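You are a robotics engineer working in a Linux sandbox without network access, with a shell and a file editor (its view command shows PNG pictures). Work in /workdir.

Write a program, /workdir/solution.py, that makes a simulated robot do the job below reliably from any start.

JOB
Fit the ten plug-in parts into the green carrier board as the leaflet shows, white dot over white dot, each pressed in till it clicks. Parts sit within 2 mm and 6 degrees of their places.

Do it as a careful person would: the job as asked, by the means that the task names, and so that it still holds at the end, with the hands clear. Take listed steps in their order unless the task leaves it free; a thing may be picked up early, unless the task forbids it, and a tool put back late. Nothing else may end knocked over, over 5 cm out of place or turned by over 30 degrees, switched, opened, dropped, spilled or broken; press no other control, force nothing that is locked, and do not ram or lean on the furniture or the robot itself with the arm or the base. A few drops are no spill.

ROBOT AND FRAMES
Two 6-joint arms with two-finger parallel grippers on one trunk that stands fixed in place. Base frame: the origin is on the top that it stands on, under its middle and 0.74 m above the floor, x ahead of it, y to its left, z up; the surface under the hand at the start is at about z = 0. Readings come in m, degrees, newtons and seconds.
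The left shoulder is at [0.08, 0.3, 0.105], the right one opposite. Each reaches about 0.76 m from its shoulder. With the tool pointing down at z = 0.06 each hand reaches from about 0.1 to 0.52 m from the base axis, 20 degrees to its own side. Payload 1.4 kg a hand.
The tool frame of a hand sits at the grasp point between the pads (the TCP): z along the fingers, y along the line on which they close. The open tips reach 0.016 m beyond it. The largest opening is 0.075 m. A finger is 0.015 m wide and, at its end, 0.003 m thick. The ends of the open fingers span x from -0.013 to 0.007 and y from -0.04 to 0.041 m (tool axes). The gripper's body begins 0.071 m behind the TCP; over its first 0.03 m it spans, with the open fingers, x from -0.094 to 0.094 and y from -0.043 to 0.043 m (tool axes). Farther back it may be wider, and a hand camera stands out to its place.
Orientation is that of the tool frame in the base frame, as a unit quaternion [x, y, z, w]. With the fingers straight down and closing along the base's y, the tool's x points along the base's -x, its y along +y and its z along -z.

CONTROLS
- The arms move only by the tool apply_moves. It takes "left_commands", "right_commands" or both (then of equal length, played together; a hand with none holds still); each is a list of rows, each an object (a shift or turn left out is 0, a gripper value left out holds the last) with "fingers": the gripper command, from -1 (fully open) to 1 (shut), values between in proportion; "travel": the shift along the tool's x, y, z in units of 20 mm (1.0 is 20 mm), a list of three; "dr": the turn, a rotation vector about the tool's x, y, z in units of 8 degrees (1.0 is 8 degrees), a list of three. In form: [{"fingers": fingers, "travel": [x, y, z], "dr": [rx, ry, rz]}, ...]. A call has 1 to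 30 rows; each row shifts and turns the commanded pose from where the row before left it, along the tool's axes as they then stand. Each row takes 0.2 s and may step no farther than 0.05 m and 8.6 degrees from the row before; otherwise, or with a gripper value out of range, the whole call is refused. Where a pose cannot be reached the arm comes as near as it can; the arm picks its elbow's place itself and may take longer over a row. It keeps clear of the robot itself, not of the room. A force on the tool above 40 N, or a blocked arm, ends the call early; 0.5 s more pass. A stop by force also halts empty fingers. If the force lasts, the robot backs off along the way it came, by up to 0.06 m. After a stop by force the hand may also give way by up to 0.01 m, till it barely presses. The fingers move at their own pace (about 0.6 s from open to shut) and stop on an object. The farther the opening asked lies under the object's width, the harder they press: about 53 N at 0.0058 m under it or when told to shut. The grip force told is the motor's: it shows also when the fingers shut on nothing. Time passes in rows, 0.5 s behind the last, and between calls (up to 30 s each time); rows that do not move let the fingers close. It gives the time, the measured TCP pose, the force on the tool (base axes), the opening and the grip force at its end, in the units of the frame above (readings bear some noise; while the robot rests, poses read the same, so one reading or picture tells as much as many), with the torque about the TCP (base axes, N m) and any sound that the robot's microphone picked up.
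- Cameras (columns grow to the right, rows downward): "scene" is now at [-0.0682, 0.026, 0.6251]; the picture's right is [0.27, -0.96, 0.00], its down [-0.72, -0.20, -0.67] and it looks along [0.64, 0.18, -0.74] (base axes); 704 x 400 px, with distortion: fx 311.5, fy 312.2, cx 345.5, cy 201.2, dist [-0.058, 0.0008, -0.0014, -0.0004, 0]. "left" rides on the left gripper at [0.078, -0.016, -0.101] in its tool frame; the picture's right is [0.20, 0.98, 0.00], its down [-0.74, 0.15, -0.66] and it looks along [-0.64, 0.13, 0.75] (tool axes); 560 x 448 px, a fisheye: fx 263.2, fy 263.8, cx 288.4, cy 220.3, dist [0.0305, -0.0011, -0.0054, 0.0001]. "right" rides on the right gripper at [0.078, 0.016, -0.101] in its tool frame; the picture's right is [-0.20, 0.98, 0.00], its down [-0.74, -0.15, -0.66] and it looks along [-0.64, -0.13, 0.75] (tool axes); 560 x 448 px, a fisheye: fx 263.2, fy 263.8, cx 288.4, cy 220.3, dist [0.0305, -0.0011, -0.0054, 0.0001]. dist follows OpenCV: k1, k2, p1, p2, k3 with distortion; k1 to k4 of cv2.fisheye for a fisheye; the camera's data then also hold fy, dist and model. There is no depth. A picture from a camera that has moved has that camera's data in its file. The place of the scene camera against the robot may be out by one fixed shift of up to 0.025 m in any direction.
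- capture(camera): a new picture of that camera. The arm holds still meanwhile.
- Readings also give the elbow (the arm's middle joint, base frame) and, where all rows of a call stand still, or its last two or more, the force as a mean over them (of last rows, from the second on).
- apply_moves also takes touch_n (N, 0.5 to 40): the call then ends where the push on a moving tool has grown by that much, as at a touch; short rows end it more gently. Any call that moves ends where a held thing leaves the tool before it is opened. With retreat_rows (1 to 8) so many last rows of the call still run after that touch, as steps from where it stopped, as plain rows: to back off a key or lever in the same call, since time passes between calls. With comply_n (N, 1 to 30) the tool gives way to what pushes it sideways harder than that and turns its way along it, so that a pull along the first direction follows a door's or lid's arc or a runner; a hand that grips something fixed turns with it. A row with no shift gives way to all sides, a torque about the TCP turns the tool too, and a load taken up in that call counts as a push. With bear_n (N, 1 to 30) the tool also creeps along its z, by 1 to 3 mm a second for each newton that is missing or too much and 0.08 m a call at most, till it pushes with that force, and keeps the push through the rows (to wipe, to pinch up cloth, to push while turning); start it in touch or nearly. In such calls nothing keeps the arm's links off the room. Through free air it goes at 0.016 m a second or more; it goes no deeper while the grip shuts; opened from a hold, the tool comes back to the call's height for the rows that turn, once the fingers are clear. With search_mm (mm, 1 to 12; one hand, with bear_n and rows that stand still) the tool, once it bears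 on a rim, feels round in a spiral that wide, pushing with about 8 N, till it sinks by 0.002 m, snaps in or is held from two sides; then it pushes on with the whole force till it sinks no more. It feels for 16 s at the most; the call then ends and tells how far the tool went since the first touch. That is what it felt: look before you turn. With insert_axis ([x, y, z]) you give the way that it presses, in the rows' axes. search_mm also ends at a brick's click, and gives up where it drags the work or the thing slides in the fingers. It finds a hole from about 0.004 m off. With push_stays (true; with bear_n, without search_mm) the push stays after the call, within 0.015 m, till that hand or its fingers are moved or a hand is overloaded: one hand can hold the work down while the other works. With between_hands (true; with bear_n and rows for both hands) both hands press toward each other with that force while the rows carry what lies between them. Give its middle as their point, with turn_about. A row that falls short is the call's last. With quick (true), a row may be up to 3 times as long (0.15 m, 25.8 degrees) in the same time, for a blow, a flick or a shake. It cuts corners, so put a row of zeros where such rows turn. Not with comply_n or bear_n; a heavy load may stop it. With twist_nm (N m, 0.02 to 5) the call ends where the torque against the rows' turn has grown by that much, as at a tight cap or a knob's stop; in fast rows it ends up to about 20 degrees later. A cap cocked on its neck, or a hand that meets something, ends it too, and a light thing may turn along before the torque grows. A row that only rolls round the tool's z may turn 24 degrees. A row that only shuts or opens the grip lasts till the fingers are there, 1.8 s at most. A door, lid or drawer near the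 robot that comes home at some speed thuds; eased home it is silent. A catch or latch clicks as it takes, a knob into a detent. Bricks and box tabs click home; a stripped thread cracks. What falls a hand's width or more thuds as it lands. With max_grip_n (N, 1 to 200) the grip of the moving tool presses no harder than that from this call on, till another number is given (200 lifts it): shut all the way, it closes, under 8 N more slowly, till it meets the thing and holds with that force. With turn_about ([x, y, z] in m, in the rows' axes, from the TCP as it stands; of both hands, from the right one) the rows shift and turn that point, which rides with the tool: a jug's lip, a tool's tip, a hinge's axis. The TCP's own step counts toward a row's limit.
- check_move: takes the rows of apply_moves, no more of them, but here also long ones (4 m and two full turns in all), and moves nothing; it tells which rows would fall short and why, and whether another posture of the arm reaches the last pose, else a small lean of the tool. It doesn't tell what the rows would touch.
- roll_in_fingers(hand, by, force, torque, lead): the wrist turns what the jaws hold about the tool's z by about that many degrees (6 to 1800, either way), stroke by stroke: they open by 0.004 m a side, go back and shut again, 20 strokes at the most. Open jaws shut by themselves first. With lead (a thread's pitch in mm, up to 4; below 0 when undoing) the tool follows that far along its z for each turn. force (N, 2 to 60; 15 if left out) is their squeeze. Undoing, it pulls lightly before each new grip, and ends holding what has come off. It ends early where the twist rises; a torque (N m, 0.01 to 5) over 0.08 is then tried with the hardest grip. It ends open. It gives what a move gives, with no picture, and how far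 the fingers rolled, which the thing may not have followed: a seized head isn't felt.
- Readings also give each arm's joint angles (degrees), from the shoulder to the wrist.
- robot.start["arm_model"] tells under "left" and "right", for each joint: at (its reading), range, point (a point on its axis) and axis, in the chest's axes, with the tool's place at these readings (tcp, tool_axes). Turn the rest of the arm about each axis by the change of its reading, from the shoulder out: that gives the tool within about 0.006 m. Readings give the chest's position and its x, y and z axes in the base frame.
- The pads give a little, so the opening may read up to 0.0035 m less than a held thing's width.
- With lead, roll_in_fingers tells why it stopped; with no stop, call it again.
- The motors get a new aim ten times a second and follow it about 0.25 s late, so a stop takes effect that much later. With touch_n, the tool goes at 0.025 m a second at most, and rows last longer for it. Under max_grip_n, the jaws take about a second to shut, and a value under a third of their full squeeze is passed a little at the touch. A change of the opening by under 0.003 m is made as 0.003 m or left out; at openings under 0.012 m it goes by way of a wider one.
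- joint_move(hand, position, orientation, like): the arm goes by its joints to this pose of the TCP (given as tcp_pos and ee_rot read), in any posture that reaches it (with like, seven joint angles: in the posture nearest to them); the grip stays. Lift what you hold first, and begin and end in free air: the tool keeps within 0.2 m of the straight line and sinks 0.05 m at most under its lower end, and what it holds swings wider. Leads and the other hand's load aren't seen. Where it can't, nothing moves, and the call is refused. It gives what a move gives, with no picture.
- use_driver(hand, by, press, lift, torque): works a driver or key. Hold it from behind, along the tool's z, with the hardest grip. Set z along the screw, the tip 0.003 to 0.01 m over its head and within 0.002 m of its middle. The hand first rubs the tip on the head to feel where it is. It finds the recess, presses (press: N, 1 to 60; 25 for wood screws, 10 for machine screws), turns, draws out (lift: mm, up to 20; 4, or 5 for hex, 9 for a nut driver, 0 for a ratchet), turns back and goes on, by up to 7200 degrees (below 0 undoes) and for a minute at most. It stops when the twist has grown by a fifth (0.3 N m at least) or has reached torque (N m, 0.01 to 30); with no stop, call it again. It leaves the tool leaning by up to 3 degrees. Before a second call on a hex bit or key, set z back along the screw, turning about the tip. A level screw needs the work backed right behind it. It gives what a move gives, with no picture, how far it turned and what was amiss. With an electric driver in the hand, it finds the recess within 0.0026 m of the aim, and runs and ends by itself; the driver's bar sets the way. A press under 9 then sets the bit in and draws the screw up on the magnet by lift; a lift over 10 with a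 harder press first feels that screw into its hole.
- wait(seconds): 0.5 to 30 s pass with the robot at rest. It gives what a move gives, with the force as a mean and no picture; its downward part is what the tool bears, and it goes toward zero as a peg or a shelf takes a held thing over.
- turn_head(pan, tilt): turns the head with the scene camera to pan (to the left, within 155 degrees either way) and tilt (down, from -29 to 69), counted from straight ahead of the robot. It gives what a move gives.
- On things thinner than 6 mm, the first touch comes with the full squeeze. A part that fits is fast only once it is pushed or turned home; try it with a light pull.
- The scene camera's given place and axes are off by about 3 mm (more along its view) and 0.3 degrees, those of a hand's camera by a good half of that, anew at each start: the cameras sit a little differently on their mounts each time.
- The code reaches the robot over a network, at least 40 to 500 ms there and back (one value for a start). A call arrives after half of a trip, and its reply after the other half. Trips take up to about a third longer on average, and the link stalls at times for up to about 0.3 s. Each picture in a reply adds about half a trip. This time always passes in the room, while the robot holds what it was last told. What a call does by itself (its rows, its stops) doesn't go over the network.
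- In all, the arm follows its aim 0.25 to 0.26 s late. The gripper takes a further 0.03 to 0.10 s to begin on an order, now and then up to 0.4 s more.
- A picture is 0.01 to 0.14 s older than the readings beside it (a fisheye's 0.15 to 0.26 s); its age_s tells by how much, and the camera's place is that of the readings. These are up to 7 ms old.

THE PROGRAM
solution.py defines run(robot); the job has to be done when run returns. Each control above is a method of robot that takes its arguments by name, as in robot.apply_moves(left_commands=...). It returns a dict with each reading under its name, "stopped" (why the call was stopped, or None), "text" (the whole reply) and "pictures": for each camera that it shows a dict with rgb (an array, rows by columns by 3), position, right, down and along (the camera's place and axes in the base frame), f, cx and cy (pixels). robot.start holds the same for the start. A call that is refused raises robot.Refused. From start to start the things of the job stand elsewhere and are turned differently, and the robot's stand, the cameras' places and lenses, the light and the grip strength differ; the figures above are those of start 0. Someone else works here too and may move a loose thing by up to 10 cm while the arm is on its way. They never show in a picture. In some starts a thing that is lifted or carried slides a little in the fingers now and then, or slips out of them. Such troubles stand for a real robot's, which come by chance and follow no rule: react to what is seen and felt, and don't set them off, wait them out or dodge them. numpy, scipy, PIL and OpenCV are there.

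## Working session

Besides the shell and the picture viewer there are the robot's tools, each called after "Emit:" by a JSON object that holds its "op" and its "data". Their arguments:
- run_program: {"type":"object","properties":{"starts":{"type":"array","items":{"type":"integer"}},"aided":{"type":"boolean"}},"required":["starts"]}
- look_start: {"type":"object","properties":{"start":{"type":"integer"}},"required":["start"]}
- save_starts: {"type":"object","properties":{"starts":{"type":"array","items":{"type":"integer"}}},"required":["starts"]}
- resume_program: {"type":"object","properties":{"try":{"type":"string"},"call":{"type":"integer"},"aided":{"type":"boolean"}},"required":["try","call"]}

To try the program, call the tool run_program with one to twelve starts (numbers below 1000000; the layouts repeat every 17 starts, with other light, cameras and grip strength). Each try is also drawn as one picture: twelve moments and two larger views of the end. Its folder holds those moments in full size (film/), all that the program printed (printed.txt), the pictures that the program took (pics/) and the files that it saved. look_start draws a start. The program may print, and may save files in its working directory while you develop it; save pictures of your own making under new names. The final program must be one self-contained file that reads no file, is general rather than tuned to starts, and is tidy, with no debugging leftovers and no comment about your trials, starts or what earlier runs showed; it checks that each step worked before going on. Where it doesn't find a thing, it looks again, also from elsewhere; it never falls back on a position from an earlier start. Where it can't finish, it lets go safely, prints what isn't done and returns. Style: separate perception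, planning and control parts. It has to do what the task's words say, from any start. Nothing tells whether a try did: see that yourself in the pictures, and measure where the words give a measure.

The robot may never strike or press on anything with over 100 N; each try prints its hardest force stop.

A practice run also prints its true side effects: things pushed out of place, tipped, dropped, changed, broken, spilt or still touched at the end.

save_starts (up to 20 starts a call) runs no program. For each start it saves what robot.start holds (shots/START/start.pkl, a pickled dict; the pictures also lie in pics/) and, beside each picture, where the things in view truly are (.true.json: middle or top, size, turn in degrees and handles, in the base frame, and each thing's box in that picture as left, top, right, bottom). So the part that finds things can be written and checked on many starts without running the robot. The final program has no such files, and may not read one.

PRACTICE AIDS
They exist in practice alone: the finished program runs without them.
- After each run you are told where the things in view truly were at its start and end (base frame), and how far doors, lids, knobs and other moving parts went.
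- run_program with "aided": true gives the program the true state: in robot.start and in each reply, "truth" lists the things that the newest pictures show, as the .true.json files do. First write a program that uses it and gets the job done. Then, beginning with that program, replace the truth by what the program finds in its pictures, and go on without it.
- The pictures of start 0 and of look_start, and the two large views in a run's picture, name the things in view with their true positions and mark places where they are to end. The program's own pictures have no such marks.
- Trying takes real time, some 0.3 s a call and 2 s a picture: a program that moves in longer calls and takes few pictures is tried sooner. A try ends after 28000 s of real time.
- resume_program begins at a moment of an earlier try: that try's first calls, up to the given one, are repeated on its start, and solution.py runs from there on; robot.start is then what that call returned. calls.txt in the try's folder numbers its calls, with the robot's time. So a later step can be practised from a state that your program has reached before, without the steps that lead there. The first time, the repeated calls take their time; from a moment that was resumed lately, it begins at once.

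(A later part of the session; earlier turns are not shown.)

```bash
cd /workdir && cat src/g_job.py; cat dev/debug.py; cat dev/lib.py
```

```text
# =============================================================================
# CONTROL: looking round
# =============================================================================

PARK = rad(-80), 0.22, 0.15       # swing, reach and height of an idle hand
HEAD_TILT = 56
CLOSE_LOOK = 0.9 * MM             # the size of a pixel from which a part can be placed exactly


class Workplace:
    """Keeps the world's model up with what the cameras show, and takes the hands through that world."""

    def __init__(self, robot):
        self.robot, self.hands = robot, {name: Hand(robot, name) for name in SIDES}
        self.scene_shift, self.world, self.calibration = np.zeros(3), None, None

    # ---- moving about

    def other(self, hand):
        return next(other for other in self.hands.values() if other is not hand)

    def room(self, hand, but=None, free_place=None):
        """What a hand must keep clear of while the other one is parked."""
        other = self.other(hand).arm
        return Room(hand.arm, self.world.blocks(but, free_place), arm_rods(other, other.posture(*PARK)))

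    def way(self, hand, joints, opening=None, carried=None, held=None):
        """A clear path to some joint angles."""
        if not hand.aim_known:
            hand.sync()
        load = carry(held, carried.model.outline) if carried else np.zeros((0, 3))
        path = route(self.room(hand, carried), hand.joints, joints, max(hand.opening, opening or 0), load)
        if path is None:
            raise Setback("there is no clear way")
        return path

    def travel(self, hand, joints, opening=None):
        hand.follow(self.way(hand, joints, opening), opening)

    def park(self, hand):
        if not hand.parked:
            self.travel(hand, hand.arm.posture(*PARK))
            hand.parked = True

    def use(self, name):
        """A hand that is ready to work, with the other one out of its way."""
        hand = self.hands[name]
        self.park(self.other(hand))
        if not hand.calibrated:
            self.calibrate(hand)
        return hand

    # ---- getting to know the place

    def scene_view(self, data, joints):
        picture = Picture(data)
        view = View(picture, shift(*self.scene_shift) @ picture.given, picture.valid)
        arms = [rod for hand, q in zip(self.hands.values(), joints) for rod in arm_rods(hand.arm, q)]
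        return View(picture, view.camera, ~outline_mask(view, rods=arms))

    def scene_shot(self, pan):
        self.robot.turn_head(pan=pan, tilt=HEAD_TILT)
        return self.robot.capture(camera="scene")["pictures"]["scene"], [hand.joints for hand in self.hands.values()]

    def set_up(self):
        """Draws the hands back, finds the board and the leaflet, calibrates an arm and looks for the parts."""
        shots = [(self.robot.start["pictures"]["scene"], [hand.joints for hand in self.hands.values()])]
        for hand in self.hands.values():
            hand.sync()
            back = hand.arm.posture(hand.joints[0], *PARK[1:], hand.joints[5])
            hand.follow([*span(hand.joints, back, rad(5))[1:], *span(back, hand.arm.posture(*PARK), rad(6))[1:]])
            hand.parked = True
        board, leaflet = NO_FIT, None
        for pan in (0, 35, -35):
            shots.insert(0, self.scene_shot(pan))
            views = [self.scene_view(*shot) for shot in shots]
            board, leaflet = max(board, find_board(views[0]), key=agreement_of), find_leaflet(views)
            if board.pose is not None and leaflet is not None:
                break
        else:
            raise Setback("the board or the leaflet isn't to be seen")
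        seen_at = place_of(board.pose)
        self.world = World(spin(Z, heading(board.pose), (*seen_at[:2], BOARD_HEIGHT)), leaflet)
        self.calibration = Calibration([hand.arm for hand in self.hands.values()], self.world.board)
        self.use(min(self.hands, key=lambda name: norm(self.hands[name].arm.foot - seen_at)))
        self.scene_shift = place_of(self.world.board) - seen_at
        views = [self.scene_view(*shot) for shot in shots]
        corrected = find_leaflet(views)
        self.world.leaflet = leaflet if corrected is None else corrected
        note("set up", self.world.board, self.scene_shift, self.world.leaflet)  # DEBUG
        for view in reversed(views):
            self.observe(view)

    def calibrate(self, hand):
        """Looks at the board from several sides, to learn the arm's errors and the camera's place on the hand."""
        arm, mounts = hand.arm, []
        joints, costs = viewpoints(self.room(hand), place_of(self.world.board), 0.21, 0.04)
        joints = joints[costs < costs.min(initial=np.inf) + 0.7]
        chosen = list(joints[spread_out(joints * (2, 2, 2, 1.5, 1.5, 1), 6)])
        while chosen:
            try:
                self.travel(hand, chosen.pop(int(norm(chosen - hand.joints, axis=1).argmin())), 0.05)
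            except Setback:
                continue
            view = hand.view()
            doubt = 0.045 if len(self.calibration.sightings[arm]) < 2 else 0.015
            board = fit_board(view, self.world.board, doubt, riders=self.world.riders())
            if board.pose is not None:
                note("calibrate", board.agreement, twist_between(self.world.board, board.pose))  # DEBUG
                self.calibration.add(arm, hand.joints, inv(view.camera) @ board.pose)
                self.world.board = self.calibration.board
                mounts.append(fit_fingers(view, [(board_model(), board.pose)]))
                note("   mount", mounts[-1].agreement, place_of(mounts[-1].pose))  # DEBUG
        if len(mounts) < 2:
            raise Setback(f"the {hand.name} hand's camera doesn't see the board")
        mounts = [place_of(mount.pose) for mount in mounts if mount.agreement > 0.75]
        if mounts:
            arm.mount = frame(arm.mount[:3, :3], np.median(mounts, 0))
        self.calibration.solve()
        self.world.board, hand.calibrated = self.calibration.board, True
        note("calibrated", hand.name, deg(arm.joint_errors), place_of(arm.mount))  # DEBUG

    # ---- keeping track of the loose parts

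    def observe(self, view, focus=None):
        """Brings the list of loose parts up to date with a view. The part in focus is placed exactly, or dropped from it."""
        world = self.world
        hidden = outline_mask(view, world.fixed_blocks() + ROBOT_BLOCKS, ROBOT_RODS)
        for model, pose in view.props:
            hidden |= Drawing(view.picture, [(model, inv(view.camera) @ pose)], (0, 0, *view.picture.size), 1).cover(0) > 0
        hidden, seen = grow(hidden, 2), []
        for blob in find_blobs(view, hidden):
            near = [part for part in world.loose if part not in seen and norm((part.middle - blob.middle)[:2]) < 0.025]
            part = min(near, key=lambda part: norm(part.middle - blob.middle), default=Part())
            if not blob.whole and part.kind is None and any(norm(spot - blob.middle) < 0.02 for spot in world.false_spots):
                continue
            sharper = blob.whole and (part.doubtful or blob.pixel_size < 0.5 * part.pixel_size)
            if part is focus or part.kind is None or (sharper and (focus is None or part.doubtful)):
                if not self.identify(blob, part, exactly=part is focus):
                    continue
            seen.append(part)
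        if focus is not None and focus not in seen:
            world.false_spots.append(focus.middle)
        world.loose = seen + [part for part in world.loose if part not in seen and part is not focus
                              and not view.shows_bare(part.middle, hidden)]
        listed(self, view)  # DEBUG

    def identify(self, blob, part, exactly):
        """Tells whether a patch is one of the parts that are still wanted, and if so notes it."""
        kinds = {PLACES[place].kind for place in range(len(PLACES)) if place not in self.world.seated}
        tries = [(kinds, False)] + [(kinds, True)] * bool(blob.pixel_size < CLOSE_LOOK and (exactly or blob.whole))
        best = Sighting(None, None, 0.0)
        expected = [blob.recall(part.kind, part.pose)] if exactly and part.pixel_size < CLOSE_LOOK else []
        for some, tumbled in [([part.kind], False)] * exactly + tries:
            sightings = blob.recognise(some, tumbled)
            found = blob.pinpoint(sightings, self.world.fixtures(), expected) if exactly else sightings[0]
            best = max(best, found, key=lambda s: s.score)
            if best.score > 0.75:
                break
        identified(self, blob, best, exactly)  # DEBUG
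        if best.score > (0.55 if exactly or not blob.whole else 0.25):
            part.see(best.kind, best.pose, blob.pixel_size, doubtful=not (exactly or blob.whole))
            return True
        return False

    def inspect(self, point, distance, focus=None):
        """Looks at a point with whichever hand sees it best. Tells whether one could."""
        options = [(costs[0], name, joints[0]) for name, hand in self.hands.items()
                   for joints, costs in [viewpoints(self.room(hand), point, distance, 0.012)] if len(costs)]
        if not options:
            return False
        _, name, joints = min(options, key=lambda option: option[0] + norm(self.hands[option[1]].arm.foot - point))
        hand = self.use(name)
        self.travel(hand, joints, FULL_OPENING)
        self.observe(hand.view(), focus)
        return True

    def find(self, kind, near):
        """A loose part of a kind. If none is known, it is sought from the head and then with the hands."""
        def known(doubtful):
            parts = [part for part in self.world.loose if part.kind == kind and part.doubtful <= doubtful]
            return min(parts, key=lambda part: (part.doubtful, part.setbacks, norm(part.middle - near)), default=None)

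        if not known(False):
            for hand in self.hands.values():
                self.park(hand)
            self.observe(self.scene_view(*self.scene_shot(0)))
        spots = [np.array([x, y, 0.01]) for x in (0.12, 0.28, 0.44) for y in np.arange(-0.45, 0.65, 0.18)]
        for spot in sorted(spots, key=lambda spot: norm(spot - near)):
            if known(True):
                break
            with suppress(Setback):
                self.inspect(spot, 0.24)
        return known(True)


# =============================================================================
# CONTROL: the job
# =============================================================================

ORDER = [0, 1, 2, 3, 4, 5, 6, 9, 7, 8]    # the leaflet leaves the order of the last three free
MOST_GRASPS = 12                          # for one place
RIM = 0.0062                              # a plug that rests on its socket stands this much too high
HOVER = 0.003                             # over the rim, while the plug is lined up
MOST_LANDINGS = 14
PRESS_N = 28


class Job(Workplace):
    def run(self):
        with suppress(Setback):
            self.set_up()
            for place in ORDER:
                self.fill(place)
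        for hand in self.hands.values():
            with suppress(Setback):
                self.park(hand)
        missing = [place for place in ORDER if self.world is None or place not in self.world.seated]
        print("Not fitted: " + ", ".join(PLACES[place].kind for place in missing) if missing else "All ten parts are fitted.")

    def fill(self, place):
        """Gets a part into one place of the board, by as many grasps as it takes."""
        near = place_of(self.world.seat(place))
        for _ in range(MOST_GRASPS):
            part = self.find(PLACES[place].kind, near)
            if part is None:
                return
            near = part.middle
            note("=====", place, part.kind, part.middle)  # DEBUG
            try:
                step = self.hover_over(part, place)
                self.handle(self.hands[step.hand], part, place, step)
            except Setback as setback:
                note("SETBACK", setback)  # DEBUG
                part.setbacks += 1
            if place in self.world.seated:
                return

    def hover_over(self, part, place):
        """Brings a hand over a part, looks at it closely and gives the step to take with it."""
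        step, looks, kind = None, 0, part.kind
        while looks < 5:
            if part not in self.world.loose or part.kind != kind:
                raise Setback("the part isn't where it was seen")
            rooms = {name: self.room(hand, part, place) for name, hand in self.hands.items()}
            step = Journey(self.world, part, place, rooms).next_step(step)
            planned(self, part, step)  # DEBUG
            if step is None:
                if looks or not self.inspect(part.middle, 0.19, part):
                    break
                looks += 1
                continue
            hand, hover = self.use(step.hand), raised(step.grasp, APPROACH)
            distance, angle = gap_between(hand.pose, hover)
            there = looks and distance < 0.015 and angle < rad(20)
            opening = min(step.hold.width + 0.022, FULL_OPENING)
            try:
                path = [] if there else self.way(hand, within_limits(hand.arm.joints_for(hover), rad(0.5)), opening)
                if not hand.can_follow([*path, *hand.line(raised(step.grasp, APPROACH / 2), step.grasp)]):
                    raise Setback("the arm can't get down to the part")
            except Setback as setback:
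                note("   bad hold", setback)  # DEBUG
                part.bad_holds.add((step.hand, step.number))
                continue
            if there:
                return step
            hand.follow(path, opening)
            self.observe(hand.view(), part)
            looks += 1
        part.doubtful = True
        raise Setback("there is no way to take the part")

    def handle(self, hand, part, place, step):
        """Picks a part up and plugs it in or sets it down. Whatever happens, the hand ends empty and clear."""
        try:
            held = self.pick_up(hand, part, place, step)
            if step.final:
                self.plug_in(hand, part, held, place, step.target)
            else:
                self.set_down(hand, part, held, step.target)
        except Setback:
            hand.set_opening(hand.opening + FINGER_ROOM)
            hand.rise(APPROACH)
            raise

    def pick_up(self, hand, part, place, step):
        """Takes a part from the table, and gives its pose in the tool's frame."""
        hold, room = step.hold, self.room(hand, part, place)
        joints = hand.arm.joints_for(step.grasp)[None]
        openings = np.minimum(hold.width + FINGER_ROOM + np.array([0.008, 0.004, 0]), FULL_OPENING)
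        opening = max(openings, key=lambda width: min(room.clearance(joints, width).things[0], 0.004))
        hand.glide(raised(step.grasp, APPROACH - 0.003), opening)
        if hand.settle(step.grasp, 0.0015, 3) > 0.004:
            raise Setback("the fingers don't get down to the part")
        hand.set_opening(0)
        if not hold.width - 0.004 < hand.opening < hold.width + 0.002:
            raise Setback("the fingers haven't closed on the part as planned")
        off = twist_between(np.eye(4), inv(hand.pose) @ part.pose @ hold.tool)
        held = nudge(np.eye(4), off * (1, 0, 1, 0, 1, 0)) @ inv(hold.tool)
        grasped(self, hand, part, step, off)  # DEBUG
        hand.rise(APPROACH)
        return self.check_held(hand, part, held, depth_mm=1)

    def check_held(self, hand, part, held, depth_mm=0.05):
        fit = fit_held(hand.view(), part.model, hand.pose, held, self.world.fixtures(), depth_mm)
        in_hand(self, hand, part, held, fit)  # DEBUG
        if fit.pose is None:
            raise Setback("the part isn't seen between the fingers")
        part.see(part.kind, hand.pose @ fit.pose)
        return fit.pose

    def bring(self, hand, part, held, target):
        joints = hand.arm.joints_for(raised(eased(target @ inv(held)), APPROACH))
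        if limit_margin(joints) < rad(-3):
            raise Setback("the part can't be brought there as it is held")
        hand.follow(self.way(hand, within_limits(joints, rad(0.5)), carried=part, held=held))

    def set_down(self, hand, part, held, target):
        self.bring(hand, part, held, target)
        held = self.check_held(hand, part, held)
        tool = eased(target @ inv(held))
        lowest = carry(tool @ held, part.model.outline)[:, Z].min()
        hand.glide(raised(tool, 0.006 - lowest))
        hand.glide(raised(tool, -0.002 - lowest))
        hand.set_opening(hand.opening + 0.014)
        part.see(part.kind, target)
        part.bad_holds.clear()
        hand.rise(APPROACH + 0.005)

    def look_at_socket(self, hand, part, held, seat):
        """The seat and the held part as the hand's camera shows them."""
        view = hand.view()
        carried = [(part.model, hand.pose @ held)]
        board = fit_board(view, self.world.board, 0, carried, self.world.riders())
        if board.pose is None:
            board = fit_board(view, self.world.board, 0.015, carried, self.world.riders())
        if board.pose is None:
            raise Setback("the board isn't seen")
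        fixtures = [(model, board.pose @ inv(self.world.board) @ pose) for model, pose in self.world.fixtures()]
        fit = fit_held(view, part.model, hand.pose, held, fixtures)
        seat = board.pose @ inv(self.world.board) @ seat
        at_socket(self, hand, part, held, fit, board, seat)  # DEBUG
        if fit.pose is None:
            raise Setback("the part isn't seen between the fingers")
        return seat, fit.pose

    def plug_in(self, hand, part, held, place, seat):
        """Lowers the plug onto its socket till it sinks in, and presses it home."""
        self.bring(hand, part, held, seat)
        search, clicks = SocketSearch(), hand.clicks
        for _ in range(MOST_LANDINGS):
            hand.glide(raised(seat @ inv(held), RIM + 0.012))
            hand.sync()
            seen_seat, held = self.look_at_socket(hand, part, held, seat)
            aimed = search.next_offset(held)  # DEBUG
            goal = seen_seat @ shift(*search.next_offset(held), RIM) @ inv(held)
            hand.glide(raised(goal, HOVER + 0.001))
            hand.poise(goal, place_of(held), HOVER)
            hand.lower(goal, place_of(held), RIM)
            landed(self, hand, seen_seat, held, aimed)  # DEBUG
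            seen_seat, held = self.look_at_socket(hand, part, held, seat)
            tool = inv(seen_seat) @ hand.pose
            if hand.clicks == clicks and place_of(tool @ held)[Z] < RIM - 0.0024:
                hand.bear(PRESS_N, 12)
                hand.bear(1, 3)
            if hand.clicks > clicks:
                self.look_at_socket(hand, part, held, seat)  # DEBUG
                break
            search.misses.append(tool)
            sight = place_of(held) - place_of(hand.arm.mount)
            held = shift(*sight * (RIM - search.rim_height(held)) / (tool[Z, :3] @ sight)) @ held
        else:
            raise Setback("the part doesn't go in")
        hand.set_opening(hand.opening + FINGER_ROOM + 0.002)
        self.world.loose.remove(part)
        self.world.seated.add(place)
        hand.rise(APPROACH + 0.01)
        hand.view()  # DEBUG


def run(robot):
    Job(robot).run()

# ---------------- development only
import os, pickle, time as _time, traceback
np.set_printoptions(precision=3, suppress=True, linewidth=200)
_SC = np.r_[[1000] * 3, [57.296] * 3]
_NAMES = {'motor driver module':'driver','regulator module':'regulator','processor module':'processor','motion sensor module':'sensor','radio module':'radio','power relay':'relay','fuse cartridge':'fuse','round buzzer':'buzzer'}
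class _D: n = 0; t = 0; log = []; truth = []; t0 = _time.time(); moves = []; wait = 0
class _Proxy:
    def __init__(s, r): s.r = r; s.start = r.start; s.Refused = r.Refused
    def __getattr__(s, name):
        def f(**kw):
            t = _time.time()
            try: out = getattr(s.r, name)(**kw)
            finally: _D.n += 1; _D.wait += _time.time() - t
            _D.t = out.get('time', _D.t); _D.last = out
            if out.get('truth'): _D.truth = out['truth']
            return out
        return f
def _f(x):
    if isinstance(x, np.ndarray):
        if x.shape == (4, 4): return f"{(x[:3,3]*1000).round(1)} y{deg(heading(x)):.1f}"
        if x.shape == (6,) and np.abs(x).max() < 0.2: return str((x * _SC).round(1))
        if x.shape == (3,): return str((x * 1000).round(1))
        return str(x.round(2))
    if isinstance(x, (float, np.floating)): return f"{x:.2f}"
    return str(x)
def note(*a): print(f"[{_D.n} {_D.t:.0f}s]", *map(_f, a), flush=True)
def keep(hand, view):
    d = {k: v for k, v in _D.last['pictures'][hand.name].items() if k != 'rgb'}
    _D.log.append(dict(n=_D.n, h=hand.name, data=d, camera=view.camera, tool=hand.pose, joints=hand.joints.copy(), opening=hand.opening, mount=hand.arm.mount.copy(), truth=_D.truth, seated=set(_D.job.world.seated), wboard=_D.job.world.board, tag='view'))
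def said(hand, rows, options):
    r = hand.reply
    extra = [l for l in r['text'].split('\n') if not l.startswith(('left_', 'right_', 'time', 'chest', 'head', 'left joints', 'right joints', 'truth', 'stops so far'))]
    if options or r['stopped'] or any(extra): note('   call', hand.name, len(rows), {k: v for k, v in options.items() if k != 'insert_axis'}, place_of(hand.pose), 'F', r[hand.name + '_wrist_force'], 'w', r[hand.name + '_width'] * 1000, ' | '.join(extra)[:400])
def went(hand, path): _D.moves.append(dict(n=_D.n, h=hand.name, path=np.array(path), end=hand.joints.copy(), aim=hand.arm.read_joints(hand.aim), known=hand.aim_known))
def _true(kind, at):
    c = [t for t in _D.truth if _NAMES.get(t['name']) == kind]
    return min(c, key=lambda t: norm(np.subtract(t['centre'], at)), default=None)
def _vs(kind, pose):
    m = carry(pose, part_model(kind).middle); t = _true(kind, m)
    if t is None: return ''
    per = 360 / SYMMETRY[kind] if t['tilt'] < 45 else 360
    yaw = deg(heading(pose)) if pose[2, 2] > 0.7 else deg(np.arctan2(pose[0, 2], -pose[1, 2]))
    return f"| vs truth {((m - t['centre']) * 1000).round(0)} yaw {(yaw - t['yaw'] + per / 2) % per - per / 2:.0f} tilt {deg(np.arccos(np.clip(pose[2,2],-1,1))):.0f}/{t['tilt']}"
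def listed(job, view):
    if not view.picture.fisheye: note('scene', [(p.kind[:4] + '?' * p.doubtful, (p.middle[:2] * 1000).round().tolist()) for p in job.world.loose])
def identified(job, blob, best, exactly):
    if best.kind is None: return note('   blob unexplained', blob.middle)
    if exactly or blob.view.picture.fisheye:
        note('   seen' + ' exactly' * exactly, best.kind, best.score, best.pose, 'whole' * bool(blob.whole), [(s.kind[:3], round(float(s.score), 3), round(deg(heading(s.pose)))) for s in blob.results] if exactly else '', _vs(best.kind, best.pose))
    if exactly: _D.log[-1].update(tag='look', kind=best.kind, pose=best.pose, score=best.score)
def planned(job, part, step):
    if step is None:
        _D.log.append(dict(n=_D.n, h='plan', board=job.world.board, leaflet=job.world.leaflet, seated=set(job.world.seated), loose=[(p.kind, p.pose, p.doubtful, p is part, set(p.bad_holds)) for p in job.world.loose], arms={n: (h.arm.joint_errors, h.arm.tool_error, h.arm.mount) for n, h in job.hands.items()}))
        return note('   no plan')
    note('   plan', step.hand, step.number, 'w', step.hold.width * 1000, 'pitch', round(deg(pitch_of(step.grasp))), 'cant', round(deg(step.grasp[2, 1])), 'final' if step.final else _f(step.target) + f' up {step.target[2,:3].round()}')
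def grasped(job, hand, part, step, off): note('   grasped w', hand.opening * 1000, 'off', off)
def in_hand(job, hand, part, held, fit):
    if fit.pose is None: return note('   in hand: none')
    note('   in hand', fit.agreement, twist_between(np.eye(4), fit.pose @ inv(held)), _vs(part.kind, hand.pose @ fit.pose))
    _D.log[-1].update(tag='held', kind=part.kind, pose=hand.pose @ fit.pose, score=fit.agreement)
def at_socket(job, hand, part, held, fit, board, seat):
    if fit.pose is None: return note('   socket: no part')
    note('   socket b', board.agreement, twist_between(job.world.board, board.pose)[:3], 'p', fit.agreement, twist_between(np.eye(4), fit.pose @ inv(held)), 'OFF', twist_between(seat, hand.pose @ fit.pose))
    _D.log[-1].update(tag='socket', kind=part.kind, pose=hand.pose @ fit.pose, score=fit.agreement, board=board.pose, seat=seat)
def poised(hand, lateral, dz, wrong): _D.poise.append((lateral[[0, 2]] * 1000).round(1).tolist() + [round(dz * 1000)])
_D.poise = []
def landed(job, hand, seat, held, aimed):
    note('   LANDED aimed', aimed * 1000, 'by readings', twist_between(seat, hand.pose @ held), 'F', hand.reply[hand.name + '_wrist_force'], len(_D.poise), _D.poise[0], _D.poise[-1]); _D.poise = []
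def run(robot):
    _D.truth = robot.start.get('truth', [])
    _D.job = Job(_Proxy(robot))
    try: _D.job.run()
    finally:
        pickle.dump(dict(log=_D.log, moves=_D.moves), open('log.pkl', 'wb'))
        print('real', round(_time.time() - _D.t0), 'waiting', round(_D.wait), 'cpu', round(_time.process_time()), 'calls', _D.n, 'sim', _D.t)
import os; os.environ.setdefault("OPENBLAS_NUM_THREADS","1")
import sys, glob, pickle, time, json
sys.path.insert(0,'/workdir/dev')
for _f in sorted(glob.glob('/workdir/src/*.py')): exec(compile(open(_f).read(),_f,'exec'))
from base import sheet,label,zoom
np.set_printoptions(precision=3, suppress=True, linewidth=170)
def pics(run): return [x for x in pickle.load(open(f'/workdir/runs/{run}/log.pkl','rb')) if x[0]=='pic']
def u8(x,k=1): 
    x=np.clip(x*255,0,255).astype(np.uint8)
    return cv2.resize(x,None,fx=k,fy=k,interpolation=cv2.INTER_CUBIC) if k!=1 else x
SC=np.r_[[1000]*3,[57.296]*3]
NAMES={'motor driver module':'driver','regulator module':'regulator','processor module':'processor','motion sensor module':'sensor','radio module':'radio','power relay':'relay','fuse cartridge':'fuse','round buzzer':'buzzer'}

def load(run):
    run=glob.glob(f'/workdir/runs/{run}*')[0]
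    L=pickle.load(open(run+'/log.pkl','rb'))
    for h in SIDES:
        fs=sorted((f for f in glob.glob(f'{run}/pics/*_{h}.png') if not os.path.basename(f).startswith('000')),key=lambda f:int(os.path.basename(f).split('_')[0]))
        es=[e for e in L['log'] if e['h']==h]
        for e,f in zip(es[::-1],fs[::-1]) if len(fs)==len(es) else zip(es,fs): e['file']=f
    return L
def entry(L,n): return next(e for e in L['log'] if e['n']==n)
def view_of(e):
    d=dict(e['data']); 
    d['rgb']=cv2.imread(e['file'])[...,::-1]
    arm=Arm(e['h']); arm.mount=e['mount']
    pic=Picture(d); op=round(max(e['opening'],0)/MM,1)
    bulk = Drawing(pic, [(gripper_bulk(round(op)), inv(arm.mount))], (0, 0, *pic.size), 1)
    return View(pic,e['camera'],pic.valid & ~grow(bulk.cover(0) > 0, 3),[(finger_model(op),e['tool'])])
def overlay(view,items,centre,half=60,k=4,only=None):
    c=view.pixels(centre).round().astype(int); c=np.clip(c,half,np.array(view.picture.size)-half)
    w=(c[0]-half,c[1]-half,c[0]+half,c[1]+half)
    img=u8(view.picture.rgb[w[1]:w[3],w[0]:w[2]],k).copy(); raw=img.copy()
    d=Drawing(view.picture,[(m,inv(view.camera)@p) for m,p in items],w,k)
    f=d.face; own=d.owner[f]
    for i,col in enumerate([(0,255,0),(255,255,0),(255,0,255),(0,255,255)][:only or 4]):
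        g=np.where(own==i,f,0); e=np.zeros(f.shape,bool); e[1:]|=g[1:]!=g[:-1]; e[:,1:]|=g[:,1:]!=g[:,:-1]
        img[e]=(0.4*img[e]+0.6*np.array(col)).astype(np.uint8)
    return raw,img
def save(name,rows):
    W=max(sum(i.shape[1] for i in r) for r in rows)
    out=np.vstack([np.pad(np.hstack(r),((0,0),(0,W-sum(i.shape[1] for i in r)),(0,0))) for r in rows])
    cv2.imwrite(f'/workdir/tmp/{name}.png',out[...,::-1])
def lab(img,t): cv2.putText(img,str(t),(4,16),0,0.55,(255,255,255),1,cv2.LINE_AA); return img
```

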